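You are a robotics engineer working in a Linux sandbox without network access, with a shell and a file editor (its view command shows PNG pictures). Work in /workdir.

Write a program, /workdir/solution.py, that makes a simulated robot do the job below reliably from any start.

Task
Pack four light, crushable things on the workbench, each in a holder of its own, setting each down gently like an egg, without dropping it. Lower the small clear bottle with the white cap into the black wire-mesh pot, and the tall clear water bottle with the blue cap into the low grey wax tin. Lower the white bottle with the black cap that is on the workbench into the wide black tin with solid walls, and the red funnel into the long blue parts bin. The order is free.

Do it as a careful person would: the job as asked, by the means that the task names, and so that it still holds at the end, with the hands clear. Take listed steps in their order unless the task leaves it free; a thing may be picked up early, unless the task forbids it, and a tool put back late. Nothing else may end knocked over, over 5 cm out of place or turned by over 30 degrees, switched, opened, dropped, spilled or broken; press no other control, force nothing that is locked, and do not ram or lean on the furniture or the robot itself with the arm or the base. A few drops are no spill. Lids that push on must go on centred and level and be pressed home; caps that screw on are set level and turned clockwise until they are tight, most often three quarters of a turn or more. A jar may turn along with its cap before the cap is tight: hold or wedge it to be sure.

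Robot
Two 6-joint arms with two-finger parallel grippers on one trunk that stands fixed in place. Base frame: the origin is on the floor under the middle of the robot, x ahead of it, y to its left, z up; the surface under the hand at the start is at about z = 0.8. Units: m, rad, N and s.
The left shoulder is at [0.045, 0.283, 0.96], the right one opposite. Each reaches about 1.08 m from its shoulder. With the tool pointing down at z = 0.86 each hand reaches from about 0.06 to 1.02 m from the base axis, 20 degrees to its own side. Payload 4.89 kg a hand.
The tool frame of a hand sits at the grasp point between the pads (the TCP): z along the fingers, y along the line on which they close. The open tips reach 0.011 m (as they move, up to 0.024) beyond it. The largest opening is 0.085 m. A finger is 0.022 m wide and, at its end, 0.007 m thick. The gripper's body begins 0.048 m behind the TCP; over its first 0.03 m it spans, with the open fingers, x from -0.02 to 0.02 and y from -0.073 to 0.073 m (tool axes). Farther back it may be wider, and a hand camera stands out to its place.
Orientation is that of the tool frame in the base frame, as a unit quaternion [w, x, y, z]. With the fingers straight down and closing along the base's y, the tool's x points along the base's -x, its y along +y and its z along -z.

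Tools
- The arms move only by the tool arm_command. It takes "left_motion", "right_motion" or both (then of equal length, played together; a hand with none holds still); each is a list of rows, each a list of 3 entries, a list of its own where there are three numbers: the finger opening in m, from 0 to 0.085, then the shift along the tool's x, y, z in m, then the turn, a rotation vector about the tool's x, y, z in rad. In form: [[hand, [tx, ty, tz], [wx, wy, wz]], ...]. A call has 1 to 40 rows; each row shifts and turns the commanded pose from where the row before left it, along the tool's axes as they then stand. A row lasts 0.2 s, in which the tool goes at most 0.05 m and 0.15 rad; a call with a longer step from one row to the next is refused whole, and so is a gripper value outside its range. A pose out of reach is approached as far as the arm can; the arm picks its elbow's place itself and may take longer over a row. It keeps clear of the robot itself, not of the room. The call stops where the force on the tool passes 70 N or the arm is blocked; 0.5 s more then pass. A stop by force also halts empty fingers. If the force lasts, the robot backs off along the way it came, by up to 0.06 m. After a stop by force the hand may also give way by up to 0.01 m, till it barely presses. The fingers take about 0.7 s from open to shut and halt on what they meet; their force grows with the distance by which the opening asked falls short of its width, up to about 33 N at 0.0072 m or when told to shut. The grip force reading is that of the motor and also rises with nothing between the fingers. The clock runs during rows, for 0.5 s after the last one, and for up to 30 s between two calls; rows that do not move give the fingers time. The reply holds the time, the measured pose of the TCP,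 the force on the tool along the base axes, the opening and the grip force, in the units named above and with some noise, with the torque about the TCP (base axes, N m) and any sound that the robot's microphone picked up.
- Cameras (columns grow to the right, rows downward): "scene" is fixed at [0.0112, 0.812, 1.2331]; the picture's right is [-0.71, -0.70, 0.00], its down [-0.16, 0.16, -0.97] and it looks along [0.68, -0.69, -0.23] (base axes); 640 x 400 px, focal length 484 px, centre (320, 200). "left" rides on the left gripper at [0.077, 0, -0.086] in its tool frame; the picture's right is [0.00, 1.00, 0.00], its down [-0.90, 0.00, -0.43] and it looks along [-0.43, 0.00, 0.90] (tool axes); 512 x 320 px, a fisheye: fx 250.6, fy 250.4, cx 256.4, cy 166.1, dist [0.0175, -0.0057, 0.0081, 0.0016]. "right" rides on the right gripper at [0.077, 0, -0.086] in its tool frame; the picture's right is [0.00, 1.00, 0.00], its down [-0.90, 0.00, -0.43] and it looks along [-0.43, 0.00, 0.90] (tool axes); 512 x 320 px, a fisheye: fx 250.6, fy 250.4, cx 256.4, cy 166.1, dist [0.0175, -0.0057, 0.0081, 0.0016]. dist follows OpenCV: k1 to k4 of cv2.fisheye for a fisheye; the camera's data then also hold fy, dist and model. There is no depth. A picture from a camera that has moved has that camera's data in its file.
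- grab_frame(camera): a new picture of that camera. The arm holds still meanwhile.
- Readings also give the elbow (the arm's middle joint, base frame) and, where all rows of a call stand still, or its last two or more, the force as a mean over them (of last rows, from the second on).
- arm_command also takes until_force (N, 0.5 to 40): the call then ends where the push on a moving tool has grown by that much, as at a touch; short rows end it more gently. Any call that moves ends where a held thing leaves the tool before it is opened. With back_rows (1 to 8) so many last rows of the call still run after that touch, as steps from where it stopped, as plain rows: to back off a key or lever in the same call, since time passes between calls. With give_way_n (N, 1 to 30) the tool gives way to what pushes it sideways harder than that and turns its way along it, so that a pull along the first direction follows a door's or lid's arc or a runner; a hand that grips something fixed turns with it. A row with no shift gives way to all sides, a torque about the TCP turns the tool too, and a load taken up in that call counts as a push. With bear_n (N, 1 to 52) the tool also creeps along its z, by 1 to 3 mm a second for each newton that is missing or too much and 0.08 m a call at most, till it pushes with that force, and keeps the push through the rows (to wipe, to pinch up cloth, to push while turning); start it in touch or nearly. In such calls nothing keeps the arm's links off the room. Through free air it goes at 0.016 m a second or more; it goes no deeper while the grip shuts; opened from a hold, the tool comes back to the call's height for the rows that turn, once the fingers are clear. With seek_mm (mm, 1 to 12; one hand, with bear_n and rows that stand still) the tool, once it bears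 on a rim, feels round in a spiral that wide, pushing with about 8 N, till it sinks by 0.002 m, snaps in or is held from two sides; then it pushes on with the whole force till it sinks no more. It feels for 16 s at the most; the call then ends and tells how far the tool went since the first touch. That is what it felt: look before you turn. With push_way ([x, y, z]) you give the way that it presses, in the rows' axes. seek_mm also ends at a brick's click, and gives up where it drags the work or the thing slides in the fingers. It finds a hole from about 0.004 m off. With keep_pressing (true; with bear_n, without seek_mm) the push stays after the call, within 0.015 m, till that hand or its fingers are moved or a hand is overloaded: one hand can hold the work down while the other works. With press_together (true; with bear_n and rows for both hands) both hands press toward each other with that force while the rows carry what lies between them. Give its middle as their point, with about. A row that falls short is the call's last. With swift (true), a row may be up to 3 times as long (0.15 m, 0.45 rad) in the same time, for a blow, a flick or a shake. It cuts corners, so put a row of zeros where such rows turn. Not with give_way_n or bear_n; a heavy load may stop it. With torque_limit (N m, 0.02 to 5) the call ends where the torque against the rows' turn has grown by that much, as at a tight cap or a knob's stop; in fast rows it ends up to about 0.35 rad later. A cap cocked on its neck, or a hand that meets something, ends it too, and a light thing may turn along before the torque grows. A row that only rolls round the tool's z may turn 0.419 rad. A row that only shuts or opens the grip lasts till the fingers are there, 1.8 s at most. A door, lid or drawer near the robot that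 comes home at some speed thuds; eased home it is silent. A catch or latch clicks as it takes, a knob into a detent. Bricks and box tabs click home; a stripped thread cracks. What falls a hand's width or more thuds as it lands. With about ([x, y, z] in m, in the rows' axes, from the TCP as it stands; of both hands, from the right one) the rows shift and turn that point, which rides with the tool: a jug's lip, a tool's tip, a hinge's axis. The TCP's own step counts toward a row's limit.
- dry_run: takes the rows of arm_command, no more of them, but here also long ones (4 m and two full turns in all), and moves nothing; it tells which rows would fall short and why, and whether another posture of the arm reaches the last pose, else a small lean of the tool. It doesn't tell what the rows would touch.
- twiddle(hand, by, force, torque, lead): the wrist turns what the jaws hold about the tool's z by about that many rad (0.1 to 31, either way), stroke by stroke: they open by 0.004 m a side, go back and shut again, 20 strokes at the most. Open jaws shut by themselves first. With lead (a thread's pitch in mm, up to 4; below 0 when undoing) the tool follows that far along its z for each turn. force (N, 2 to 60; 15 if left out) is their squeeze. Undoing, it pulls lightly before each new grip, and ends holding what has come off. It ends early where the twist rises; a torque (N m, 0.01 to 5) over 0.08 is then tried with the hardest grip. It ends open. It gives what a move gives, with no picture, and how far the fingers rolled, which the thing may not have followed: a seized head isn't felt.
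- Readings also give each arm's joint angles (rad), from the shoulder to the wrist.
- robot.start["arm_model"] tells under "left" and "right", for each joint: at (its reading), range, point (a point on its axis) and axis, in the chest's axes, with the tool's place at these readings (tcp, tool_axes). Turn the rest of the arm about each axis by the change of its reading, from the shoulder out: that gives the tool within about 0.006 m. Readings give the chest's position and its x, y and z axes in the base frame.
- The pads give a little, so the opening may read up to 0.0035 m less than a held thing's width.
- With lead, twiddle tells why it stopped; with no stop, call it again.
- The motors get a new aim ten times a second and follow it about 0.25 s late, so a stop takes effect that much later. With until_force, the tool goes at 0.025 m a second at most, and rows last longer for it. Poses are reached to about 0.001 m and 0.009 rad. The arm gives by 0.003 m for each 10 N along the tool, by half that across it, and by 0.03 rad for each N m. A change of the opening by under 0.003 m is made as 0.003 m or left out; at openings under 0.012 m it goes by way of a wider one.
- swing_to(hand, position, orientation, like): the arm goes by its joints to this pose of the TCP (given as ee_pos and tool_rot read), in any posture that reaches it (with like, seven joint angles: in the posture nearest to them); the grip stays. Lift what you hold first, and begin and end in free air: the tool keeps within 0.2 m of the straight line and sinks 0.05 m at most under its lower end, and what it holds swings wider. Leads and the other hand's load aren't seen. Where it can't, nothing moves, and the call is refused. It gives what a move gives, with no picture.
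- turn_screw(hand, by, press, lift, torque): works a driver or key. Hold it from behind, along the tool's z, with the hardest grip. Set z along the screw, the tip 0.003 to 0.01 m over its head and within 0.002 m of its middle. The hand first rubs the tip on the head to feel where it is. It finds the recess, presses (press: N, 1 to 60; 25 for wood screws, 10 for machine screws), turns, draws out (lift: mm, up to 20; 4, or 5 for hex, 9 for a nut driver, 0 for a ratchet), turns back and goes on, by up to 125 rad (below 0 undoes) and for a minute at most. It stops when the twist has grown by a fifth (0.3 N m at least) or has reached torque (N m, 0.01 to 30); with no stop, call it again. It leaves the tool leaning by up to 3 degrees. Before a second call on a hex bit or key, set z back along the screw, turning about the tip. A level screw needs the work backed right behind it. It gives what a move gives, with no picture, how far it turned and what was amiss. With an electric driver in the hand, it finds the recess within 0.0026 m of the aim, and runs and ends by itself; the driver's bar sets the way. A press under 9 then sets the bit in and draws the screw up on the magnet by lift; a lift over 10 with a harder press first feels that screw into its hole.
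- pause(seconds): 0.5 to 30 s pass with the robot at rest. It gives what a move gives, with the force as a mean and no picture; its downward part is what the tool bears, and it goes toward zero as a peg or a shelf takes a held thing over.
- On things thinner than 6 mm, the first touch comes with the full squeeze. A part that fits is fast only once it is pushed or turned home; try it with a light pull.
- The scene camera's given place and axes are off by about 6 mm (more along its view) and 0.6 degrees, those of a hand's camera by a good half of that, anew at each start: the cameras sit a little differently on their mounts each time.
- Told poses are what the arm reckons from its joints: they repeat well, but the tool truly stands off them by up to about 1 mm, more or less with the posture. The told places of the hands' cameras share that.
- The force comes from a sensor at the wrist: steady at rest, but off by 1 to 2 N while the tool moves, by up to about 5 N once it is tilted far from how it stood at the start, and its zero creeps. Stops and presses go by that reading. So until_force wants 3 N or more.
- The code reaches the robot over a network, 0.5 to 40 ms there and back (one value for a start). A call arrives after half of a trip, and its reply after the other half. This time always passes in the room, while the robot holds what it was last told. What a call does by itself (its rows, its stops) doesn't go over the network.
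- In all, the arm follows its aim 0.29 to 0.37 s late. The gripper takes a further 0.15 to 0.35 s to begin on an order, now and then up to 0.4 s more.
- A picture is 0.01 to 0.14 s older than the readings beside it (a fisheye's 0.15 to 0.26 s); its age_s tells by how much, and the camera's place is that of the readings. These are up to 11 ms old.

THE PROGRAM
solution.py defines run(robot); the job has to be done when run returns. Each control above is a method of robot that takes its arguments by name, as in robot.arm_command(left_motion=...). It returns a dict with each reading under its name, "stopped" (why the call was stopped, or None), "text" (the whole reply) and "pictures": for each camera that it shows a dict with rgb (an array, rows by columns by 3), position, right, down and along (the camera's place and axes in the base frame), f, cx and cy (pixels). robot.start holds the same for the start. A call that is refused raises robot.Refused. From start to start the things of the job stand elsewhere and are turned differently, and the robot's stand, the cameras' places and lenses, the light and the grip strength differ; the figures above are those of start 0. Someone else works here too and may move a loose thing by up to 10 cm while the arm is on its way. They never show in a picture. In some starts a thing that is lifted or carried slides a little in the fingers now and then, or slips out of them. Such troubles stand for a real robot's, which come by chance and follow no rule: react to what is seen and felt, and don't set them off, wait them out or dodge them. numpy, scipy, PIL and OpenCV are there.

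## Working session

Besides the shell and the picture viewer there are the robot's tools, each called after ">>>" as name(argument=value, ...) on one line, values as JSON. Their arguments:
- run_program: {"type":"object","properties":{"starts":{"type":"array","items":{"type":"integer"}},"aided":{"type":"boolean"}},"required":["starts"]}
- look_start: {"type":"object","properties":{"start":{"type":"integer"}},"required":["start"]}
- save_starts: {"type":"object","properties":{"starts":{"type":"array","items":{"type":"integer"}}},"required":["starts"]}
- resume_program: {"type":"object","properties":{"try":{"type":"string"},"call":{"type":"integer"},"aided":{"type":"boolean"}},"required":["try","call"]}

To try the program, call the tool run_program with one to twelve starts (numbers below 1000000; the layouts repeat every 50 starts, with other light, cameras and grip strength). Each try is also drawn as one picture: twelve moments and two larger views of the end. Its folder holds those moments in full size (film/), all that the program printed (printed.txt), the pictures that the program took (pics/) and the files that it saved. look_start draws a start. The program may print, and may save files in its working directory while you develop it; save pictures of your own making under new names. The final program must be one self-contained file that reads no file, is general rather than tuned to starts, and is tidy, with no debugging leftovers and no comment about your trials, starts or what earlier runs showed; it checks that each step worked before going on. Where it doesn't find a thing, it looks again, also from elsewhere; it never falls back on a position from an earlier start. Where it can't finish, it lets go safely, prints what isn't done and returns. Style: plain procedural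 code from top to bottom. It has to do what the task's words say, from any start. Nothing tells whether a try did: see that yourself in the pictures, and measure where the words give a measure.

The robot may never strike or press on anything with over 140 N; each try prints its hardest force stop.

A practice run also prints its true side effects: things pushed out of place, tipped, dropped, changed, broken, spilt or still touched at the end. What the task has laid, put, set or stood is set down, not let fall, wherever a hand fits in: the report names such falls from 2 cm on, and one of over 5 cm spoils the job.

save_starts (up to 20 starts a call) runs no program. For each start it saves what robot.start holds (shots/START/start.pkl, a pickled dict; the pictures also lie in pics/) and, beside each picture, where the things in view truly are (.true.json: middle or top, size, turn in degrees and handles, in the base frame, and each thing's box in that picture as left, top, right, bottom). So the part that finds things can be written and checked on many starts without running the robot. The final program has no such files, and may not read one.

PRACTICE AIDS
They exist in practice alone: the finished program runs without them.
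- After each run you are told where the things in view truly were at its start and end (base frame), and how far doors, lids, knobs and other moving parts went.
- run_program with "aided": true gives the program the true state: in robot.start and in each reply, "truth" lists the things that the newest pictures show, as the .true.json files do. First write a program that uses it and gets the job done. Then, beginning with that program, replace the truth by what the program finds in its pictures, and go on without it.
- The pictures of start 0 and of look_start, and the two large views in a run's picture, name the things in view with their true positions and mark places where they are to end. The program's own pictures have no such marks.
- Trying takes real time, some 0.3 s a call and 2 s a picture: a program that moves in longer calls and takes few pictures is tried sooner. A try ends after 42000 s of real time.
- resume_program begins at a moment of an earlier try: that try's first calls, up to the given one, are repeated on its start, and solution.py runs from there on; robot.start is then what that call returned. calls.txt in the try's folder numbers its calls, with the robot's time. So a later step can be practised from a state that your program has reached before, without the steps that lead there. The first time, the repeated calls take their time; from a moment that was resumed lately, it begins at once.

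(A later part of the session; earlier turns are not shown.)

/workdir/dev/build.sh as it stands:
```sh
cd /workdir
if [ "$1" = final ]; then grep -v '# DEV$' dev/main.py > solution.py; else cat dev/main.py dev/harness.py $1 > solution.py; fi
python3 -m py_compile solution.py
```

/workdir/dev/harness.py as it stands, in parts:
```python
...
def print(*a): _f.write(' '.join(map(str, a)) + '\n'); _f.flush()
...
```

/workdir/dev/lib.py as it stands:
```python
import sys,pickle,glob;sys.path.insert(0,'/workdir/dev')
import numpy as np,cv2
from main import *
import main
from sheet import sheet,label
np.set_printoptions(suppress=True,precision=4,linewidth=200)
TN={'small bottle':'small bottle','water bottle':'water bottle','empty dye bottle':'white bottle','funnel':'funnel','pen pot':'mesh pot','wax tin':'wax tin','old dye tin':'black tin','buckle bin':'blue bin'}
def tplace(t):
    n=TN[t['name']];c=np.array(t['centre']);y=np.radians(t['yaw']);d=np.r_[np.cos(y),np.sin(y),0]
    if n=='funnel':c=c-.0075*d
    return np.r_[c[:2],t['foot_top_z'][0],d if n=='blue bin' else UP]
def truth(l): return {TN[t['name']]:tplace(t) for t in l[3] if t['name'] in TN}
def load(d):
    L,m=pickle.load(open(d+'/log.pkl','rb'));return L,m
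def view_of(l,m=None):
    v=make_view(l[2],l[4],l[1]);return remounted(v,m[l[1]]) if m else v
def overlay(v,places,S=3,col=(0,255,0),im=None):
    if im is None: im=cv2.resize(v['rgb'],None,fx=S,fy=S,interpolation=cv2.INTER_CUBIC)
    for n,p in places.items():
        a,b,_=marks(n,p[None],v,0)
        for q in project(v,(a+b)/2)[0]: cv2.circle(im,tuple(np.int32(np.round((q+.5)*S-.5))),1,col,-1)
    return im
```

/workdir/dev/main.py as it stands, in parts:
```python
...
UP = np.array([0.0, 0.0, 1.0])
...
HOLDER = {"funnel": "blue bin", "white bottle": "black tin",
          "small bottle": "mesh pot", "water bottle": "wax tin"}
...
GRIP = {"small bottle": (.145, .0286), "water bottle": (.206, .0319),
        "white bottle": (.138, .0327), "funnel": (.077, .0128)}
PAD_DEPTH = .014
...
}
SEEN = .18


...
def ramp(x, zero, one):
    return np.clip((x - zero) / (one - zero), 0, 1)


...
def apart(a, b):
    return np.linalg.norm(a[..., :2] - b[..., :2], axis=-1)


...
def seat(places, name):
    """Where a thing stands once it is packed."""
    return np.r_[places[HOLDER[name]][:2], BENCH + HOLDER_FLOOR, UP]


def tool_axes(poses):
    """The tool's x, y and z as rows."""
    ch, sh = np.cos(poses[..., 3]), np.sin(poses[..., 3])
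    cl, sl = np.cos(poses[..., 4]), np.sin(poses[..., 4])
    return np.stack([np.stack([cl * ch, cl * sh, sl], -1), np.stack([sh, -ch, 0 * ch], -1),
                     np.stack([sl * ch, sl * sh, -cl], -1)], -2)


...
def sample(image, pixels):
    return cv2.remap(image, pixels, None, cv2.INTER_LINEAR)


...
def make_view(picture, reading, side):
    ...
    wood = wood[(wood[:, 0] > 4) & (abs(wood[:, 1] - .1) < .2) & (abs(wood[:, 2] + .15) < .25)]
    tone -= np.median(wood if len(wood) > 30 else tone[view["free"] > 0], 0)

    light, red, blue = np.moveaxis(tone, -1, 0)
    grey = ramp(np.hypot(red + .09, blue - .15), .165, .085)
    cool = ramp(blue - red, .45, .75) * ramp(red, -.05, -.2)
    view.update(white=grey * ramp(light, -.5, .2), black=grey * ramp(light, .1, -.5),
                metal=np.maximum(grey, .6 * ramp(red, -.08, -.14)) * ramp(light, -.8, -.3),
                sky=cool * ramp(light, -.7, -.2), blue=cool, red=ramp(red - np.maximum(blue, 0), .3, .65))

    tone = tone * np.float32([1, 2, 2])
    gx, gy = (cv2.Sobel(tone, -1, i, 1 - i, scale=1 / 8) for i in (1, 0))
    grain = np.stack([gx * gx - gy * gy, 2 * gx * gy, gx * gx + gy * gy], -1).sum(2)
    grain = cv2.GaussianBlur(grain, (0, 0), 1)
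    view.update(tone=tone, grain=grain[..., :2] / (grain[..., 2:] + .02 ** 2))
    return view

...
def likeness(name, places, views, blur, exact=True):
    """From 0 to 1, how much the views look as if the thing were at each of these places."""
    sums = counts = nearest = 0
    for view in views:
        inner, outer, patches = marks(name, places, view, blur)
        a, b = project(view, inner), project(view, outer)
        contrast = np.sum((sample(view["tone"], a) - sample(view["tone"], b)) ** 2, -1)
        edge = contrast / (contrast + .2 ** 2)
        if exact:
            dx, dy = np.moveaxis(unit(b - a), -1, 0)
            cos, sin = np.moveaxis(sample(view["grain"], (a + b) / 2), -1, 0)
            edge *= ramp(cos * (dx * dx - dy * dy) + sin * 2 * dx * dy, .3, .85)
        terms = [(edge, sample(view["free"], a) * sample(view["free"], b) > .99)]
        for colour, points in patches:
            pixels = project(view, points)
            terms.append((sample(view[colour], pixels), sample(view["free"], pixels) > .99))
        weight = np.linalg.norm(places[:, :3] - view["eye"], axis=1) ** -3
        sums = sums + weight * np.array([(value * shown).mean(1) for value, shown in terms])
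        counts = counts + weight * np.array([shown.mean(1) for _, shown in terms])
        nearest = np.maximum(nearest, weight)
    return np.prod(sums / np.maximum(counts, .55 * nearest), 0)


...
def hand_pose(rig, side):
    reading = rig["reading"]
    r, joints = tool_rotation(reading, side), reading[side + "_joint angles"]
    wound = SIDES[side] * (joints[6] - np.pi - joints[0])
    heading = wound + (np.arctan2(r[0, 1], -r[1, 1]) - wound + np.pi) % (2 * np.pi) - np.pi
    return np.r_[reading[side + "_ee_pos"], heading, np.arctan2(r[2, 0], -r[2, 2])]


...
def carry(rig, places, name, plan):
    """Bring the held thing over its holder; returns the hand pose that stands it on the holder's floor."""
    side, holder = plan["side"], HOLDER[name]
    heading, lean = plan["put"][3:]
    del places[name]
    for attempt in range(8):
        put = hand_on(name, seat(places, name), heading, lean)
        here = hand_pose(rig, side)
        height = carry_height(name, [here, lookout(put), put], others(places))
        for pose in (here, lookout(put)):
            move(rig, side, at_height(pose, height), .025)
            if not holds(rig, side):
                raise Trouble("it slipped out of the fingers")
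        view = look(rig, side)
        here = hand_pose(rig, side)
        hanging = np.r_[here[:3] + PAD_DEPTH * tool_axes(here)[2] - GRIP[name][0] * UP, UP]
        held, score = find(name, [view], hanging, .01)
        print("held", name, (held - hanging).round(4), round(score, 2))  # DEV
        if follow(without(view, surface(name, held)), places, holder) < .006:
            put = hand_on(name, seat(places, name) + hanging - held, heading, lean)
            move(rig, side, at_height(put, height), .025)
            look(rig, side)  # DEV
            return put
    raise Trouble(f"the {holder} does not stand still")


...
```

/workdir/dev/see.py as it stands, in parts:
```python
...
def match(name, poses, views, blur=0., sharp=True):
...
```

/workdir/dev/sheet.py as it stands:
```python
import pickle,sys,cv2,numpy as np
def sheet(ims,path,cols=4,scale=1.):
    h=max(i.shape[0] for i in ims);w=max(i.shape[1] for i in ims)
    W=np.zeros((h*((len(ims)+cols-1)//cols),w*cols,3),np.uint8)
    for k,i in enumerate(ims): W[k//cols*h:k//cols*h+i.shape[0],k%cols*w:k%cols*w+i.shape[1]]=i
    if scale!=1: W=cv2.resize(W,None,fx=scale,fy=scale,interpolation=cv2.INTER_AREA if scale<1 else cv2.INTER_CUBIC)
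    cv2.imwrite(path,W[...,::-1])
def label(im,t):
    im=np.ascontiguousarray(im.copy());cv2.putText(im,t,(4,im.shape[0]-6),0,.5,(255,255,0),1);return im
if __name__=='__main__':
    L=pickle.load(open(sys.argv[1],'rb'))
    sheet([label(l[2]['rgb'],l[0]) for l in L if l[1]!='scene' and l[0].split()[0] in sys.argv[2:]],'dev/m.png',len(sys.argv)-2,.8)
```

View /workdir/dev/m.png

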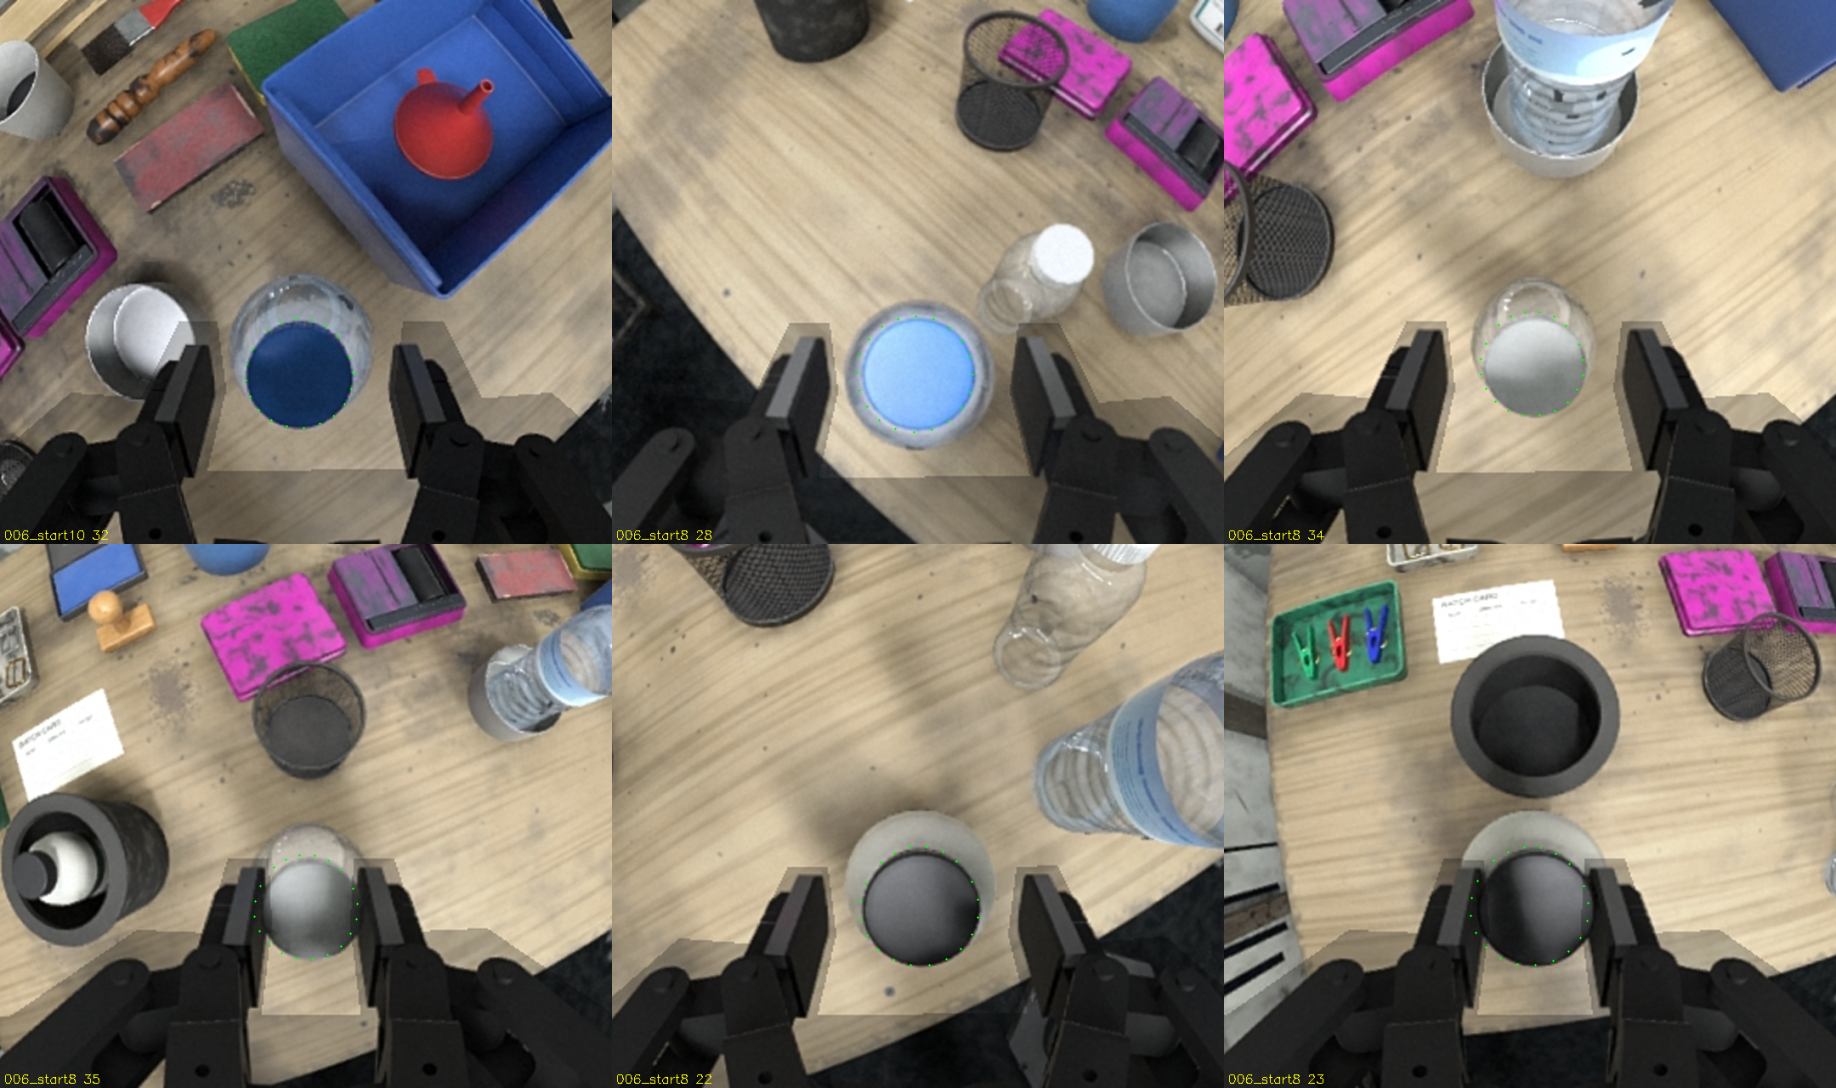

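```bash
cd /workdir && python3 - <<'E'
s=open('dev/main.py').read()
def rep(old,new):
    global s
    assert s.count(old)==1,old
    s=s.replace(old,new)
rep('''                sky=cool * ramp(light, -.7, -.2), blue=cool, red=ramp(red - np.maximum(blue, 0), .3, .65))''',
'''                sky=cool * ramp(light, -.7, -.2), blue=cool, grey=grey,
                red=ramp(red - np.maximum(blue, 0), .3, .65))''')
rep('''SEEN = .18
''','''# What is left of a light colour in the shadow of the hand.
SHADED = {"white": "grey", "sky": "blue"}
SEEN = .18
''')
rep('''            terms.append((sample(view[colour], pixels), sample(view["free"], pixels) > .99))
''','''            value = sample(view[colour], pixels)
            if colour in SHADED:
                shade = ramp(np.linalg.norm(points - view["eye"], axis=-1), .26, .16)
                value = np.maximum(value, shade * sample(view[SHADED[colour]], pixels))
            terms.append((value, sample(view["free"], pixels) > .99))
''')
rep('''seat(places, name) + hanging - held,''','''seat(places, name),''')
open('dev/main.py','w').write(s)
E
sh dev/build.sh
cat > dev/rep.py <<'E'
"""summary of runs: python3 dev/rep.py 007"""
import sys,re;sys.path.insert(0,'/workdir/dev')
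from lib import *
for d in sorted(sum((glob.glob('/workdir/runs/%s_*'%a) for a in sys.argv[1:]),[]),key=lambda d:int(d.split('start')[1])):
    tr=open(d+'/trace.txt').read().split('\n');L,m=load(d)
    out=[];last={};T={};errs={}
    for ln in tr:
        w=ln.split()
        if len(w)>2 and w[1]=='pic':
            l=L[int(w[2])];T=truth(l);n=l[0][1]
            for k,p in T.items():
                if k==n and 'carry' in l[0][0]:
                    rig={'reading':l[4]};h=hand_pose(rig,l[1]);hang=h[:3]+PAD_DEPTH*tool_axes(h)[2]-GRIP[n][0]*UP
                    tilt=[t['tilt'] for t in l[3] if TN.get(t['name'])==n][0]
                    if np.abs(p[:3]-hang).max()>.0035 or tilt>2: out.append('INHAND %s pic%s %s tilt %s'%(n,w[2],((p[:3]-hang)*1000).round(),tilt))
                elif k in last and not (k==n and 'set_down' in l[0][0]) and apart(p,last[k])>.004: out.append('MOVED %s pic%s %s %.0f'%(k,w[2],l[0],1000*apart(p,last[k])))
                last[k]=p
        mm=re.match(r'(search|follow|at|after) ([a-z ]+) \[(.*?)\] ([\d.]+)',ln)
        if mm:
            p=np.array(mm[3].split(),float);t=T.get(mm[2],last.get(mm[2]))
            if t is not None:
                e=1000*apart(p,t)
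                if e>(6 if mm[2]=='blue bin' else 3.5) or float(mm[4])<.33: out.append('%s %s err %.1f sc %s'%(mm[1],mm[2],e,mm[4]))
        elif ln.startswith('touch'):
            z=float(ln[7:].split()[2])
            if abs(z)>.002: out.append(ln)
        elif ln.startswith('held'):
            p=np.array(ln.split('[')[1].split(']')[0].split(),float)
            if abs(p).max()>.003: out.append(ln)
        elif ln.startswith('  #'):
            if "('" in ln and ' pic ' not in ln: out.append(ln[:260])
        elif ln and not re.match(r'plan|mount|cpu|  |dbg',ln): out.append(ln[:200])
    print(d.split('/')[-1],tr[-2],*out,sep='\n    ' if out else ' ')
E
```

```text
(no output)
```

>>> run_program(starts=[12,14,15,16,17,18,19,50,51,52], aided=true)

```text
start 12: the program ran to its end; ended at 254 s after 111 calls; force stops 0; side effects: none; picture: runs/007_start12/film.png
truly, at the start (base frame, m): empty dye bottle middle [0.628, 0.418, 0.871], turned -147.0 degrees; old dye tin middle [0.885, 0.278, 0.856], turned -82.0 degrees; small bottle middle [0.638, -0.149, 0.874], turned 20.0 degrees; pen pot middle [0.861, 0.062, 0.849], turned -35.0 degrees; water bottle middle [0.698, -0.324, 0.905], turned 6.0 degrees; wax tin middle [0.863, -0.159, 0.825], turned 149.0 degrees; funnel middle [0.67, -0.533, 0.847], turned -76.0 degrees; buckle bin middle [0.86, -0.35, 0.862], turned 0.0 degrees; bottle cap middle [0.698, -0.324, 1.006], turned 6.0 degrees; bottle cap middle [0.638, -0.149, 0.945], turned 20.0 degrees
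truly, at the end (base frame, m): empty dye bottle middle [0.887, 0.277, 0.875], turned -157.0 degrees; old dye tin middle [0.885, 0.278, 0.856], turned -82.0 degrees; small bottle middle [0.86, 0.062, 0.878], turned 26.0 degrees; pen pot middle [0.861, 0.062, 0.849], turned -35.0 degrees; water bottle middle [0.861, -0.161, 0.909], turned 16.0 degrees; wax tin middle [0.863, -0.159, 0.825], turned 149.0 degrees; funnel middle [0.862, -0.36, 0.851], turned -62.0 degrees; buckle bin middle [0.86, -0.35, 0.863], turned 0.0 degrees
truly, parts that move: peg jaw turns from 0 (shut) to 27 (open) degrees: -0 at the start, -0 to -0 on the way, -0 at the end; roller box flap turns from 0 (shut) to 115 (open) degrees: -0 at the start, -0 to -0 on the way, -0 at the end; dye roller turns from 0 (shut) to 360 (open) degrees: -0 at the start, -0 to -0 on the way, -0 at the end; desk fan vanes turns from 0 (shut) to 180 (open) degrees: 0 at the start, 0 to 0 on the way, 0 at the end; peg jaw turns from 0 (shut) to 27 (open) degrees: -0 at the start, -0 to -0 on the way, -0 at the end; peg jaw turns from 0 (shut) to 27 (open) degrees: -0 at the start, -0 to -0 on the way, -0 at the end; buckle prong turns from 0 (shut) to 170 (open) degrees: -0 at the start, -0 to -0 on the way, -0 at the end

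start 14: the program ran to its end; ended at 250 s after 110 calls; force stops 0; side effects: none; picture: runs/007_start14/film.png
truly, at the start (base frame, m): empty dye bottle middle [0.704, 0.322, 0.871], turned 101.0 degrees; old dye tin middle [0.914, 0.393, 0.856], turned -51.0 degrees; small bottle middle [0.733, 0.07, 0.874], turned -29.0 degrees; pen pot middle [0.897, 0.225, 0.849], turned 84.0 degrees; water bottle middle [0.75, -0.087, 0.905], turned 111.0 degrees; wax tin middle [0.899, -0.058, 0.825], turned -146.0 degrees; funnel middle [0.717, -0.234, 0.847], turned -91.0 degrees; buckle bin middle [0.91, -0.3, 0.862], turned 0.0 degrees; dye bottle cap middle [0.704, 0.322, 0.938], turned 101.0 degrees; bottle cap middle [0.75, -0.087, 1.006], turned 111.0 degrees; bottle cap middle [0.733, 0.07, 0.945], turned -29.0 degrees
truly, at the end (base frame, m): empty dye bottle middle [0.915, 0.394, 0.875], turned 107.0 degrees; old dye tin middle [0.914, 0.393, 0.856], turned -51.0 degrees; small bottle middle [0.899, 0.226, 0.878], turned -14.0 degrees; pen pot middle [0.897, 0.225, 0.849], turned 84.0 degrees; water bottle middle [0.902, -0.056, 0.909], turned 108.0 degrees; wax tin middle [0.899, -0.058, 0.825], turned -146.0 degrees; funnel middle [0.909, -0.31, 0.851], turned -99.0 degrees; buckle bin middle [0.91, -0.3, 0.863], turned 0.0 degrees
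truly, parts that move: roller box flap turns from 0 (shut) to 115 (open) degrees: -0 at the start, -0 to -0 on the way, -0 at the end; dye roller turns from 0 (shut) to 360 (open) degrees: -0 at the start, -0 to -0 on the way, -0 at the end; desk fan vanes turns from 0 (shut) to 180 (open) degrees: 0 at the start, 0 to 0 on the way, 0 at the end; peg jaw turns from 0 (shut) to 27 (open) degrees: -0 at the start, -0 to -0 on the way, -0 at the end; peg jaw turns from 0 (shut) to 27 (open) degrees: -0 at the start, -0 to -0 on the way, -0 at the end; peg jaw turns from 0 (shut) to 27 (open) degrees: -0 at the start, -0 to -0 on the way, -0 at the end; peg jaw turns from 0 (shut) to 27 (open) degrees: -0 at the start, -0 to -0 on the way, -0 at the end

start 15: the program ran to its end; ended at 260 s after 115 calls; force stops 0; side effects: none; picture: runs/007_start15/film.png
truly, at the start (base frame, m): empty dye bottle middle [0.717, 0.214, 0.871], turned -25.0 degrees; old dye tin middle [0.909, 0.396, 0.856], turned 76.0 degrees; small bottle middle [0.678, 0.013, 0.874], turned -140.0 degrees; pen pot middle [0.902, 0.149, 0.849], turned 169.0 degrees; water bottle middle [0.781, -0.002, 0.905], turned -99.0 degrees; wax tin middle [0.892, -0.046, 0.825], turned 2.0 degrees; funnel middle [0.686, -0.274, 0.847], turned -86.0 degrees; buckle bin middle [0.91, -0.3, 0.862], turned 0.0 degrees; dye bottle cap middle [0.717, 0.214, 0.938], turned -25.0 degrees; bottle cap middle [0.678, 0.013, 0.945], turned -140.0 degrees; bottle cap middle [0.781, -0.002, 1.006], turned -99.0 degrees
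truly, at the end (base frame, m): empty dye bottle middle [0.908, 0.397, 0.875], turned -10.0 degrees; old dye tin middle [0.909, 0.396, 0.856], turned 76.0 degrees; small bottle middle [0.901, 0.15, 0.878], turned -124.0 degrees; pen pot middle [0.902, 0.149, 0.849], turned 169.0 degrees; water bottle middle [0.893, -0.045, 0.909], turned -106.0 degrees; wax tin middle [0.892, -0.046, 0.825], turned 3.0 degrees; funnel middle [0.911, -0.312, 0.851], turned -88.0 degrees; buckle bin middle [0.91, -0.3, 0.863], turned 0.0 degrees
truly, parts that move: roller box flap turns from 0 (shut) to 115 (open) degrees: -0 at the start, -0 to -0 on the way, -0 at the end; desk fan vanes turns from 0 (shut) to 180 (open) degrees: 0 at the start, 0 to 0 on the way, 0 at the end; desk fan speed dial turns from 0 (shut) to 120 (open) degrees: 0 at the start, 0 to 0 on the way, 0 at the end; dye roller turns from 0 (shut) to 360 (open) degrees: -0 at the start, -0 to -0 on the way, -0 at the end; peg jaw turns from 0 (shut) to 27 (open) degrees: -0 at the start, -0 to -0 on the way, -0 at the end; peg jaw turns from 0 (shut) to 27 (open) degrees: -0 at the start, -0 to -0 on the way, -0 at the end

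start 16: the program ran to its end; ended at 255 s after 110 calls; force stops 0; side effects: none; picture: runs/007_start16/film.png
truly, at the start (base frame, m): empty dye bottle middle [0.694, 0.274, 0.871], turned -28.0 degrees; old dye tin middle [0.855, 0.447, 0.856], turned -124.0 degrees; small bottle middle [0.609, 0.229, 0.874], turned 64.0 degrees; pen pot middle [0.845, 0.123, 0.849], turned 143.0 degrees; water bottle middle [0.7, 0.002, 0.905], turned 80.0 degrees; wax tin middle [0.882, -0.067, 0.825], turned -76.0 degrees; funnel middle [0.652, -0.244, 0.847], turned -34.0 degrees; buckle bin middle [0.86, -0.25, 0.862], turned 0.0 degrees; bottle cap middle [0.609, 0.229, 0.945], turned 64.0 degrees; dye bottle cap middle [0.694, 0.274, 0.938], turned -28.0 degrees; bottle cap middle [0.7, 0.002, 1.006], turned 80.0 degrees
truly, at the end (base frame, m): empty dye bottle middle [0.854, 0.448, 0.875], turned -14.0 degrees; old dye tin middle [0.855, 0.447, 0.856], turned -124.0 degrees; small bottle middle [0.848, 0.124, 0.878], turned 62.0 degrees; pen pot middle [0.845, 0.123, 0.849], turned 143.0 degrees; water bottle middle [0.882, -0.067, 0.909], turned 70.0 degrees; wax tin middle [0.882, -0.067, 0.825], turned -75.0 degrees; funnel middle [0.866, -0.259, 0.851], turned -40.0 degrees; buckle bin middle [0.86, -0.25, 0.863], turned 0.0 degrees; dye bottle cap middle [0.854, 0.448, 0.942], turned -14.0 degrees
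truly, parts that move: roller box flap turns from 0 (shut) to 115 (open) degrees: -0 at the start, -0 to -0 on the way, -0 at the end; dye roller turns from 0 (shut) to 360 (open) degrees: -0 at the start, -0 to -0 on the way, -0 at the end; desk fan vanes turns from 0 (shut) to 180 (open) degrees: 0 at the start, 0 to 0 on the way, 0 at the end; peg jaw turns from 0 (shut) to 27 (open) degrees: -0 at the start, -0 to -0 on the way, -0 at the end; peg jaw turns from 0 (shut) to 27 (open) degrees: -0 at the start, -0 to -0 on the way, -0 at the end; peg jaw turns from 0 (shut) to 27 (open) degrees: -0 at the start, -0 to -0 on the way, -0 at the end; spray bottle trigger turns from 0 (shut) to 20 (open) degrees: -0 at the start, -0 to -0 on the way, -0 at the end

start 17: the program ran to its end; ended at 270 s after 111 calls; force stops 0; side effects: none; picture: runs/007_start17/film.png
truly, at the start (base frame, m): empty dye bottle middle [0.667, 0.136, 0.871], turned -153.0 degrees; old dye tin middle [0.934, 0.374, 0.856], turned 4.0 degrees; small bottle middle [0.78, 0.013, 0.874], turned -141.0 degrees; pen pot middle [0.896, 0.111, 0.849], turned 5.0 degrees; water bottle middle [0.769, 0.137, 0.905], turned -75.0 degrees; wax tin middle [0.906, -0.032, 0.825], turned -130.0 degrees; funnel middle [0.663, -0.186, 0.847], turned 107.0 degrees; buckle bin middle [0.899, -0.273, 0.862], turned -5.0 degrees; bottle cap middle [0.769, 0.137, 1.006], turned -75.0 degrees; dye bottle cap middle [0.667, 0.136, 0.938], turned -153.0 degrees; bottle cap middle [0.78, 0.013, 0.945], turned -141.0 degrees
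truly, at the end (base frame, m): empty dye bottle middle [0.933, 0.374, 0.875], turned -131.0 degrees; old dye tin middle [0.934, 0.374, 0.856], turned 4.0 degrees; small bottle middle [0.896, 0.112, 0.878], turned -132.0 degrees; pen pot middle [0.896, 0.111, 0.849], turned 5.0 degrees; water bottle middle [0.908, -0.031, 0.909], turned -88.0 degrees; wax tin middle [0.906, -0.032, 0.825], turned -130.0 degrees; funnel middle [0.898, -0.267, 0.851], turned 96.0 degrees; buckle bin middle [0.899, -0.273, 0.863], turned -5.0 degrees
truly, parts that move: roller box flap turns from 0 (shut) to 115 (open) degrees: -0 at the start, -0 to -0 on the way, -0 at the end; dye roller turns from 0 (shut) to 360 (open) degrees: -0 at the start, -0 to -0 on the way, -0 at the end; desk fan vanes turns from 0 (shut) to 180 (open) degrees: 0 at the start, 0 to 0 on the way, 0 at the end; peg jaw turns from 0 (shut) to 27 (open) degrees: -0 at the start, -0 to -0 on the way, -0 at the end; peg jaw turns from 0 (shut) to 27 (open) degrees: -0 at the start, -0 to -0 on the way, -0 at the end; buckle prong turns from 0 (shut) to 170 (open) degrees: -0 at the start, -0 to -0 on the way, -0 at the end; spray bottle trigger turns from 0 (shut) to 20 (open) degrees: -0 at the start, -0 to -0 on the way, -0 at the end

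start 18: the program ran to its end; ended at 258 s after 110 calls; force stops 0; side effects: none; picture: runs/007_start18/film.png
truly, at the start (base frame, m): empty dye bottle middle [0.688, 0.496, 0.871], turned 172.0 degrees; old dye tin middle [0.88, 0.32, 0.856], turned 0.0 degrees; small bottle middle [0.608, 0.24, 0.874], turned 99.0 degrees; pen pot middle [0.86, 0.155, 0.849], turned 47.0 degrees; water bottle middle [0.77, 0.032, 0.905], turned -144.0 degrees; wax tin middle [0.878, -0.06, 0.825], turned -6.0 degrees; funnel middle [0.676, -0.153, 0.847], turned 12.0 degrees; buckle bin middle [0.86, -0.25, 0.862], turned 0.0 degrees; bottle cap middle [0.608, 0.24, 0.945], turned 99.0 degrees; dye bottle cap middle [0.688, 0.496, 0.938], turned 172.0 degrees; bottle cap middle [0.77, 0.032, 1.006], turned -144.0 degrees
truly, at the end (base frame, m): empty dye bottle middle [0.879, 0.318, 0.875], turned 159.0 degrees; old dye tin middle [0.88, 0.32, 0.856], turned 0.0 degrees; small bottle middle [0.863, 0.153, 0.878], turned 99.0 degrees; pen pot middle [0.86, 0.155, 0.849], turned 47.0 degrees; water bottle middle [0.878, -0.06, 0.909], turned -153.0 degrees; wax tin middle [0.878, -0.06, 0.825], turned -5.0 degrees; funnel middle [0.867, -0.253, 0.851], turned 1.0 degrees; buckle bin middle [0.86, -0.25, 0.863], turned 0.0 degrees
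truly, parts that move: roller box flap turns from 0 (shut) to 115 (open) degrees: -0 at the start, -0 to -0 on the way, -0 at the end; dye roller turns from 0 (shut) to 360 (open) degrees: -0 at the start, -0 to -0 on the way, -0 at the end; desk fan vanes turns from 0 (shut) to 180 (open) degrees: 0 at the start, 0 to 0 on the way, 0 at the end; peg jaw turns from 0 (shut) to 27 (open) degrees: -0 at the start, -0 to -0 on the way, -0 at the end; peg jaw turns from 0 (shut) to 27 (open) degrees: -0 at the start, -0 to -0 on the way, -0 at the end; peg jaw turns from 0 (shut) to 27 (open) degrees: -0 at the start, -0 to -0 on the way, -0 at the end; spray bottle trigger turns from 0 (shut) to 20 (open) degrees: -0 at the start, -0 to -0 on the way, -0 at the end

start 19: the program ran to its end; ended at 242 s after 109 calls; force stops 0; side effects: none; picture: runs/007_start19/film.png
truly, at the start (base frame, m): empty dye bottle middle [0.622, 0.432, 0.871], turned -127.0 degrees; old dye tin middle [0.88, 0.385, 0.856], turned 103.0 degrees; small bottle middle [0.659, 0.272, 0.874], turned 1.0 degrees; pen pot middle [0.853, 0.131, 0.849], turned 114.0 degrees; water bottle middle [0.659, 0.022, 0.905], turned -110.0 degrees; wax tin middle [0.871, 0.002, 0.825], turned -75.0 degrees; funnel middle [0.68, -0.383, 0.847], turned 171.0 degrees; buckle bin middle [0.86, -0.25, 0.862], turned 0.0 degrees; bottle cap middle [0.659, 0.272, 0.945], turned 1.0 degrees; dye bottle cap middle [0.622, 0.432, 0.938], turned -127.0 degrees; bottle cap middle [0.659, 0.022, 1.006], turned -110.0 degrees
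truly, at the end (base frame, m): empty dye bottle middle [0.88, 0.385, 0.875], turned -131.0 degrees; old dye tin middle [0.88, 0.385, 0.856], turned 103.0 degrees; small bottle middle [0.853, 0.128, 0.878], turned -5.0 degrees; pen pot middle [0.853, 0.131, 0.849], turned 114.0 degrees; water bottle middle [0.87, 0.001, 0.909], turned -104.0 degrees; wax tin middle [0.871, 0.002, 0.825], turned -75.0 degrees; funnel middle [0.853, -0.252, 0.851], turned 180.0 degrees; buckle bin middle [0.86, -0.25, 0.863], turned 0.0 degrees
truly, parts that move: roller box flap turns from 0 (shut) to 115 (open) degrees: -0 at the start, -0 to -0 on the way, -0 at the end; dye roller turns from 0 (shut) to 360 (open) degrees: -0 at the start, -0 to -0 on the way, -0 at the end; desk fan vanes turns from 0 (shut) to 180 (open) degrees: 0 at the start, 0 to 0 on the way, 0 at the end; peg jaw turns from 0 (shut) to 27 (open) degrees: -0 at the start, -0 to -0 on the way, -0 at the end; peg jaw turns from 0 (shut) to 27 (open) degrees: -0 at the start, -0 to -0 on the way, -0 at the end; peg jaw turns from 0 (shut) to 27 (open) degrees: -0 at the start, -0 to -0 on the way, -0 at the end; buckle prong turns from 0 (shut) to 170 (open) degrees: -0 at the start, -0 to -0 on the way, -0 at the end; spray bottle trigger turns from 0 (shut) to 20 (open) degrees: -0 at the start, -0 to -0 on the way, -0 at the end

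start 50: the program ran to its end; ended at 258 s after 110 calls; force stops 0; side effects: none; picture: runs/007_start50/film.png
truly, at the start (base frame, m): empty dye bottle middle [0.659, 0.232, 0.871], turned 57.0 degrees; old dye tin middle [0.844, 0.469, 0.856], turned -68.0 degrees; small bottle middle [0.683, 0.006, 0.874], turned 172.0 degrees; pen pot middle [0.875, 0.081, 0.849], turned 44.0 degrees; water bottle middle [0.698, -0.08, 0.905], turned 22.0 degrees; wax tin middle [0.867, -0.092, 0.825], turned 69.0 degrees; funnel middle [0.623, -0.418, 0.847], turned -164.0 degrees; buckle bin middle [0.86, -0.3, 0.862], turned 0.0 degrees; bottle cap middle [0.698, -0.08, 1.006], turned 22.0 degrees; dye bottle cap middle [0.659, 0.232, 0.938], turned 57.0 degrees; bottle cap middle [0.683, 0.006, 0.945], turned 172.0 degrees
truly, at the end (base frame, m): empty dye bottle middle [0.846, 0.47, 0.875], turned 77.0 degrees; old dye tin middle [0.844, 0.469, 0.856], turned -67.0 degrees; small bottle middle [0.877, 0.081, 0.878], turned -177.0 degrees; pen pot middle [0.875, 0.081, 0.849], turned 44.0 degrees; water bottle middle [0.871, -0.092, 0.909], turned 16.0 degrees; wax tin middle [0.867, -0.092, 0.825], turned 70.0 degrees; funnel middle [0.854, -0.306, 0.851], turned -155.0 degrees; buckle bin middle [0.86, -0.3, 0.863], turned 0.0 degrees; dye bottle cap middle [0.846, 0.47, 0.942], turned 77.0 degrees
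truly, parts that move: roller box flap turns from 0 (shut) to 115 (open) degrees: -0 at the start, -0 to -0 on the way, -0 at the end; desk fan vanes turns from 0 (shut) to 180 (open) degrees: 0 at the start, 0 to 0 on the way, 0 at the end; dye roller turns from 0 (shut) to 360 (open) degrees: -0 at the start, -0 to -0 on the way, -0 at the end; peg jaw turns from 0 (shut) to 27 (open) degrees: -0 at the start, -0 to -0 on the way, -0 at the end; peg jaw turns from 0 (shut) to 27 (open) degrees: -0 at the start, -0 to -0 on the way, -0 at the end; peg jaw turns from 0 (shut) to 27 (open) degrees: -0 at the start, -0 to -0 on the way, -0 at the end; spray bottle trigger turns from 0 (shut) to 20 (open) degrees: -0 at the start, -0 to -0 on the way, -0 at the end

start 51: the program ran to its end; ended at 258 s after 110 calls; force stops 0; side effects: none; picture: runs/007_start51/film.png
truly, at the start (base frame, m): empty dye bottle middle [0.61, 0.091, 0.871], turned 173.0 degrees; old dye tin middle [0.887, 0.42, 0.856], turned -83.0 degrees; small bottle middle [0.69, 0.286, 0.874], turned -129.0 degrees; pen pot middle [0.842, 0.044, 0.849], turned 12.0 degrees; water bottle middle [0.663, -0.059, 0.905], turned 59.0 degrees; wax tin middle [0.851, -0.097, 0.825], turned -100.0 degrees; funnel middle [0.687, -0.426, 0.847], turned -63.0 degrees; buckle bin middle [0.86, -0.3, 0.862], turned 0.0 degrees; bottle cap middle [0.663, -0.059, 1.006], turned 59.0 degrees; dye bottle cap middle [0.61, 0.091, 0.938], turned 173.0 degrees; bottle cap middle [0.69, 0.286, 0.945], turned -129.0 degrees
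truly, at the end (base frame, m): empty dye bottle middle [0.888, 0.42, 0.875], turned -157.0 degrees; old dye tin middle [0.887, 0.42, 0.856], turned -83.0 degrees; small bottle middle [0.843, 0.044, 0.878], turned -142.0 degrees; pen pot middle [0.842, 0.044, 0.849], turned 12.0 degrees; water bottle middle [0.853, -0.094, 0.909], turned 50.0 degrees; wax tin middle [0.851, -0.097, 0.825], turned -100.0 degrees; funnel middle [0.864, -0.307, 0.851], turned -55.0 degrees; buckle bin middle [0.86, -0.3, 0.863], turned 0.0 degrees
truly, parts that move: roller box flap turns from 0 (shut) to 115 (open) degrees: -0 at the start, -0 to -0 on the way, -0 at the end; desk fan vanes turns from 0 (shut) to 180 (open) degrees: 0 at the start, 0 to 0 on the way, 0 at the end; dye roller turns from 0 (shut) to 360 (open) degrees: -0 at the start, -0 to -0 on the way, -0 at the end; peg jaw turns from 0 (shut) to 27 (open) degrees: -0 at the start, -0 to -0 on the way, -0 at the end; peg jaw turns from 0 (shut) to 27 (open) degrees: -0 at the start, -0 to -0 on the way, -0 at the end; peg jaw turns from 0 (shut) to 27 (open) degrees: -0 at the start, -0 to -0 on the way, -0 at the end

start 52: the program ran to its end; ended at 248 s after 110 calls; force stops 0; side effects: none; picture: runs/007_start52/film.png
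truly, at the start (base frame, m): empty dye bottle middle [0.709, 0.428, 0.871], turned 63.0 degrees; old dye tin middle [0.856, 0.389, 0.856], turned -9.0 degrees; small bottle middle [0.631, 0.11, 0.874], turned 93.0 degrees; pen pot middle [0.849, 0.075, 0.849], turned -131.0 degrees; water bottle middle [0.634, -0.01, 0.905], turned -13.0 degrees; wax tin middle [0.842, -0.061, 0.825], turned 0.0 degrees; funnel middle [0.655, -0.41, 0.847], turned -83.0 degrees; buckle bin middle [0.86, -0.3, 0.862], turned 0.0 degrees; bottle cap middle [0.634, -0.01, 1.006], turned -13.0 degrees; bottle cap middle [0.631, 0.11, 0.945], turned 93.0 degrees; dye bottle cap middle [0.709, 0.428, 0.938], turned 63.0 degrees
truly, at the end (base frame, m): empty dye bottle middle [0.856, 0.39, 0.875], turned 60.0 degrees; old dye tin middle [0.856, 0.389, 0.856], turned -9.0 degrees; small bottle middle [0.851, 0.073, 0.878], turned 98.0 degrees; pen pot middle [0.849, 0.075, 0.849], turned -131.0 degrees; water bottle middle [0.844, -0.059, 0.909], turned -24.0 degrees; wax tin middle [0.842, -0.061, 0.825], turned 0.0 degrees; funnel middle [0.863, -0.31, 0.851], turned -76.0 degrees; buckle bin middle [0.86, -0.3, 0.863], turned 0.0 degrees; dye bottle cap middle [0.856, 0.39, 0.942], turned 60.0 degrees
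truly, parts that move: roller box flap turns from 0 (shut) to 115 (open) degrees: -0 at the start, -0 to -0 on the way, -0 at the end; desk fan vanes turns from 0 (shut) to 180 (open) degrees: 0 at the start, 0 to 0 on the way, 0 at the end; peg jaw turns from 0 (shut) to 27 (open) degrees: -0 at the start, -0 to -0 on the way, -0 at the end; peg jaw turns from 0 (shut) to 27 (open) degrees: -0 at the start, -0 to -0 on the way, -0 at the end; dye roller turns from 0 (shut) to 360 (open) degrees: -0 at the start, -0 to -0 on the way, -0 at the end
```

```bash
cd /workdir && python3 dev/rep.py 007
```

```text
007_start12 cpu 28.546483455
007_start14
    cpu 30.367052539
    search black tin err 4.2 sc 0.69
    after funnel err 3.9 sc 0.54
007_start15
    cpu 30.365323361
    MOVED funnel pic13 ('approach/look', 'funnel') 52
007_start16 cpu 29.819939683
007_start17
    cpu 30.422496956
    after funnel err 4.5 sc 0.55
007_start18
    cpu 30.174343346
    after funnel err 3.8 sc 0.59
007_start19 cpu 29.709690378
007_start50 cpu 28.61900508
007_start51
    cpu 29.735233771
    after funnel err 3.6 sc 0.51
    INHAND water bottle pic33 [3. 4. 0.] tilt 1
007_start52 cpu 29.851634533
```

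```bash
cd /workdir && cat > dev/grip.py <<'E'
import sys,re;sys.path.insert(0,'/workdir/dev')
from lib import *
for d in sorted(sum((glob.glob('/workdir/runs/%s_*'%a) for a in sys.argv[1:]),[]),key=lambda d:int(d.split('start')[1])):
    L,m=load(d);o={}
    for l in L:
        n=l[0][1]
        if 'carry' in l[0][0]:
            T=truth(l);rig={'reading':l[4]};h=hand_pose(rig,l[1]);hang=h[:3]+PAD_DEPTH*tool_axes(h)[2]-GRIP[n][0]*UP
            o.setdefault(n,[]).append('%.0fN z%+.0f'%(l[4][l[1]+'_grip_force'],1000*(T[n][2]-hang[2])))
    print(d.split('/')[-1],*['%s %s |'%(n[:5],' '.join(o[n])) for n in HOLDER if n in o])
E
python3 dev/grip.py 006 007; grep -E "grasp|carry|set_down" runs/007_start51/trace.txt | grep -v " pic " | cut -c1-190 | head -28
```

```text
006_start8 funne 12N z-1 11N z+1 | white 20N z-0 20N z+1 | small 21N z-1 20N z-1 | water 20N z+1 20N z+1 |
006_start10 funne 5N z-0 4N z-0 | white 5N z+0 5N z+1 | small 3N z+0 3N z+0 |
007_start12 funne 6N z-1 6N z-1 | white 17N z-1 17N z-0 | small 17N z+1 17N z+1 | water 16N z-1 17N z-0 |
007_start14 funne 8N z-1 8N z-1 | white 19N z-0 18N z-1 | small 18N z-0 18N z-1 | water 18N z+1 18N z+1 |
007_start15 funne 4N z-1 4N z-2 | white 18N z-0 19N z-1 | small 18N z+1 18N z+1 | water 18N z-1 18N z+0 |
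007_start16 funne 10N z+0 10N z+1 | white 17N z-2 18N z-1 | small 18N z+0 17N z+0 | water 18N z-1 18N z-1 |
007_start17 funne 10N z-0 10N z-0 | white 17N z+1 18N z+1 | small 18N z+1 18N z+1 | water 18N z-1 18N z+0 |
007_start18 funne 13N z-1 13N z-0 | white 20N z-1 20N z-0 | small 20N z-0 20N z-0 | water 20N z+0 20N z+0 |
007_start19 funne 9N z-1 8N z+0 | white 19N z-1 18N z-0 | small 19N z-0 19N z-1 | water 19N z-1 19N z-0 |
007_start50 funne 8N z+0 8N z+0 | white 17N z-1 17N z-2 | small 18N z+1 17N z+1 | water 18N z-1 18N z-1 |
007_start51 funne 6N z-0 6N z-1 | white 20N z+0 20N z-1 | small 20N z-2 20N z-1 | water 20N z+0 20N z-0 |
007_start52 funne 13N z-1 13N z-1 | white 18N z-1 18N z-1 | small 19N z+1 19N z+0 | water 18N z-1 18N z+0 |
  #29 grasp/feel_down/play right t 76.1 [0.678, -0.4201, 0.8903] F [0.5, 0.2, 0.7] op 0.0388 0.0389 0.0  
  #31 grasp/set_jaws/play right t 78.0 [0.6779, -0.4202, 0.8903] F [0.1, 0.1, 0.8] op 0.0178 0.0176 0.1  
  #32 grasp/set_jaws/play right t 79.9 [0.678, -0.4202, 0.8903] F [0.5, 0.0, 0.8] op 0.0103 0.0129 5.9  
  #33 carry/move/play right t 83.7 [0.6767, -0.42, 1.0898] F [0.3, 0.1, 0.1] op 0.0103 0.0129 5.5  
  #34 carry/move/play right t 86.8 [0.7748, -0.3271, 1.0905] F [0.4, -0.3, 0.7] op 0.0103 0.0129 6.0  
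  #36 carry/move/play right t 89.4 [0.854, -0.3032, 1.09] F [0.1, -0.2, 0.7] op 0.0103 0.0129 5.9  
  #38 set_down/feel_down/play right t 97.5 [0.8523, -0.3043, 0.9073] F [0.3, -0.1, 0.5] op 0.0103 0.0129 5.7  
  #39 set_down/feel_down/play right t 101.3 [0.8539, -0.3026, 0.8939] F [0.2, 0.0, 1.4] op 0.0103 0.0129 6.0 stopped in row 16 (right hand): the force on the tool changed by as much as 
  #40 set_down/set_jaws/play right t 102.9 [0.8539, -0.3026, 0.894] F [0.1, 0.1, 1.1] op 0.0178 0.0176 0.0  
  #41 set_down/set_jaws/play right t 105.0 [0.8539, -0.3026, 0.894] F [0.3, 0.0, 0.8] op 0.0388 0.0384 0.1  
  #42 set_down/move/play right t 108.8 [0.8554, -0.3027, 1.0898] F [0.2, 0.1, 0.3] op 0.0388 0.0384 0.2  
  #49 grasp/feel_down/play left t 124.2 [0.6049, 0.0943, 0.9506] F [-0.9, -0.5, 1.1] op 0.0587 0.0591 0.1  
  #51 grasp/set_jaws/play left t 126.1 [0.6049, 0.0943, 0.9506] F [-0.9, -0.7, 0.9] op 0.0377 0.0384 0.1  
  #52 grasp/set_jaws/play left t 128.3 [0.6049, 0.0943, 0.9506] F [-0.7, -0.5, 1.3] op 0.0302 0.0328 20.3  
  #53 carry/move/play left t 132.0 [0.6044, 0.0944, 1.1345] F [-1.4, -0.4, 0.5] op 0.0302 0.0328 20.6  
  #54 carry/move/play left t 138.3 [0.7837, 0.4333, 1.1346] F [-1.2, -0.9, 0.4] op 0.0302 0.0328 20.3  
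  #56 carry/move/play left t 141.0 [0.8815, 0.4206, 1.1353] F [-1.5, -0.2, 0.3] op 0.0302 0.0328 20.2  
  #58 set_down/feel_down/play left t 148.5 [0.8814, 0.4216, 0.9675] F [-0.4, -0.5, 0.7] op 0.0302 0.0328 20.3  
  #59 set_down/feel_down/play left t 152.3 [0.8813, 0.4208, 0.9547] F [-0.9, -0.3, 1.8] op 0.0302 0.0328 20.2 stopped in row 16 (left hand): the force on the tool changed by as much as  
  #60 set_down/set_jaws/play left t 154.1 [0.8813, 0.4207, 0.9547] F [-1.0, -0.3, 1.4] op 0.0377 0.0381 0.0  
  #61 set_down/set_jaws/play left t 156.0 [0.8813, 0.4208, 0.9547] F [-1.1, -0.6, 1.7] op 0.0587 0.0588 0.1  
  #62 set_down/move/play left t 159.0 [0.8815, 0.4207, 1.0898] F [-1.0, -0.4, 0.1] op 0.0587 0.0588 0.0  
  #68 grasp/feel_down/play left t 168.1 [0.6833, 0.2878, 0.9587] F [-1.6, -0.5, 1.2] op 0.0546 0.0549 0.1  
  #70 grasp/set_jaws/play left t 170.2 [0.6833, 0.2878, 0.9587] F [-1.2, -0.4, 0.8] op 0.0336 0.0339 0.1  
  #71 grasp/set_jaws/play left t 172.2 [0.6833, 0.2878, 0.9587] F [-1.3, -0.7, 1.0] op 0.0261 0.0288 20.2  
  #72 carry/move/play left t 175.3 [0.683, 0.2878, 1.0895] F [-1.2, -0.8, 0.3] op 0.0261 0.0288 20.1  
  #73 carry/move/play left t 179.1 [0.7533, 0.1013, 1.0903] F [-1.6, -0.3, 0.7] op 0.0261 0.0288 20.4  
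  #75 carry/move/play left t 181.9 [0.8376, 0.0463, 1.0897] F [-1.4, -0.6, 0.3] op 0.0261 0.0288 20.2  
```

```bash
cd /workdir && grep -E "set_jaws" runs/006_start10/trace.txt | cut -c1-190 | head -12; for d in runs/007_*; do echo $d $(grep "grasp/set_jaws" $d/trace.txt | awk 'NR%2==0{print $(NF-2),$(NF-1),$NF,"|"}'); done; ls runs/003_start10; grep -h -i -E "grip|close" runs/003_start10/trace.txt | head
```

```text
  #31 grasp/set_jaws/play right t 75.5 [0.661, -0.1967, 0.8902] F [-1.2, -0.7, 1.8] op 0.0178 0.0178 0.0  
  #32 grasp/set_jaws/play right t 77.3 [0.661, -0.1967, 0.8901] F [-1.2, -0.8, 1.8] op 0.0103 0.0129 4.2  
  #40 set_down/set_jaws/play right t 100.8 [0.8557, -0.2537, 0.8941] F [-0.7, -1.1, 1.7] op 0.0178 0.0178 0.0  
  #41 set_down/set_jaws/play right t 102.8 [0.8557, -0.2537, 0.8941] F [-0.8, -1.1, 2.0] op 0.0388 0.0385 0.1  
  #51 grasp/set_jaws/play left t 122.2 [0.6658, 0.4516, 0.9493] F [0.9, -1.0, 0.3] op 0.0377 0.0385 0.0  
  #52 grasp/set_jaws/play left t 123.9 [0.6658, 0.4516, 0.9494] F [1.1, -0.8, -0.2] op 0.0302 0.0329 4.6  
  #60 set_down/set_jaws/play left t 143.6 [0.8661, 0.4162, 0.9539] F [0.6, -1.2, 0.1] op 0.0377 0.0377 0.0  
  #61 set_down/set_jaws/play left t 145.4 [0.8661, 0.4162, 0.9539] F [0.7, -1.3, 0.1] op 0.0587 0.0585 0.0  
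  #70 grasp/set_jaws/play left t 160.2 [0.7548, 0.0861, 0.9575] F [1.0, -0.9, 0.6] op 0.0336 0.0337 0.0  
  #71 grasp/set_jaws/play left t 166.4 [0.7548, 0.0861, 0.9575] F [1.0, -1.1, 0.5] op 0.0261 0.0285 2.5  
  #79 set_down/set_jaws/play left t 187.3 [0.8625, 0.2682, 0.9613] F [1.2, -1.1, 0.2] op 0.0336 0.034 0.1  
  #80 set_down/set_jaws/play left t 189.1 [0.8625, 0.2682, 0.9613] F [0.9, -1.2, 0.5] op 0.0546 0.0551 0.1  
runs/007_start12 0.0103 0.0128 6.8 | 0.0302 0.0332 16.9 | 0.0261 0.0288 17.4 | 0.0294 0.032 17.1 |
runs/007_start14 0.0103 0.0133 9.3 | 0.0302 0.0333 18.5 | 0.0261 0.0287 17.9 | 0.0294 0.0315 18.5 |
runs/007_start15 0.0103 0.0128 3.8 | 0.0302 0.0323 18.4 | 0.0261 0.0285 18.2 | 0.0294 0.032 17.4 |
runs/007_start16 0.0103 0.0133 10.2 | 0.0302 0.0332 18.5 | 0.0261 0.0287 16.9 | 0.0294 0.0325 17.7 |
runs/007_start17 0.0103 0.0128 10.8 | 0.0302 0.0328 18.1 | 0.0294 0.032 18.2 | 0.0261 0.0285 18.2 |
runs/007_start18 0.0103 0.0129 12.9 | 0.0302 0.0327 20.6 | 0.0261 0.0289 20.4 | 0.0294 0.0319 20.1 |
runs/007_start19 0.0103 0.0128 8.0 | 0.0302 0.0328 18.1 | 0.0261 0.0285 19.0 | 0.0294 0.032 18.5 |
runs/007_start50 0.0103 0.0129 8.1 | 0.0302 0.0327 17.0 | 0.0261 0.0288 18.2 | 0.0294 0.0324 18.1 |
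runs/007_start51 0.0103 0.0129 5.9 | 0.0302 0.0328 20.3 | 0.0261 0.0288 20.2 | 0.0294 0.0319 20.3 |
runs/007_start52 0.0103 0.0132 12.8 | 0.0302 0.0327 18.4 | 0.0261 0.0284 18.6 | 0.0294 0.032 17.8 |
calls.txt
film
film.png
pics
printed.txt
solution.py
trace.txt
close right t 25.7 stop None err [-0.0001  0.0001  0.     -0.0003 -0.0005] F [-1.0, -0.7, 1.6] T [0.08, -0.03, 0.04] op 0.018000000000000002 0.0185 0.1 []
close right t 27.1 stop None err [0. 0. 0. 0. 0.] F [-0.7, -0.3, 1.8] T [0.01, 0.01, 0.03] op 0.01 0.0104 0.0 []
```

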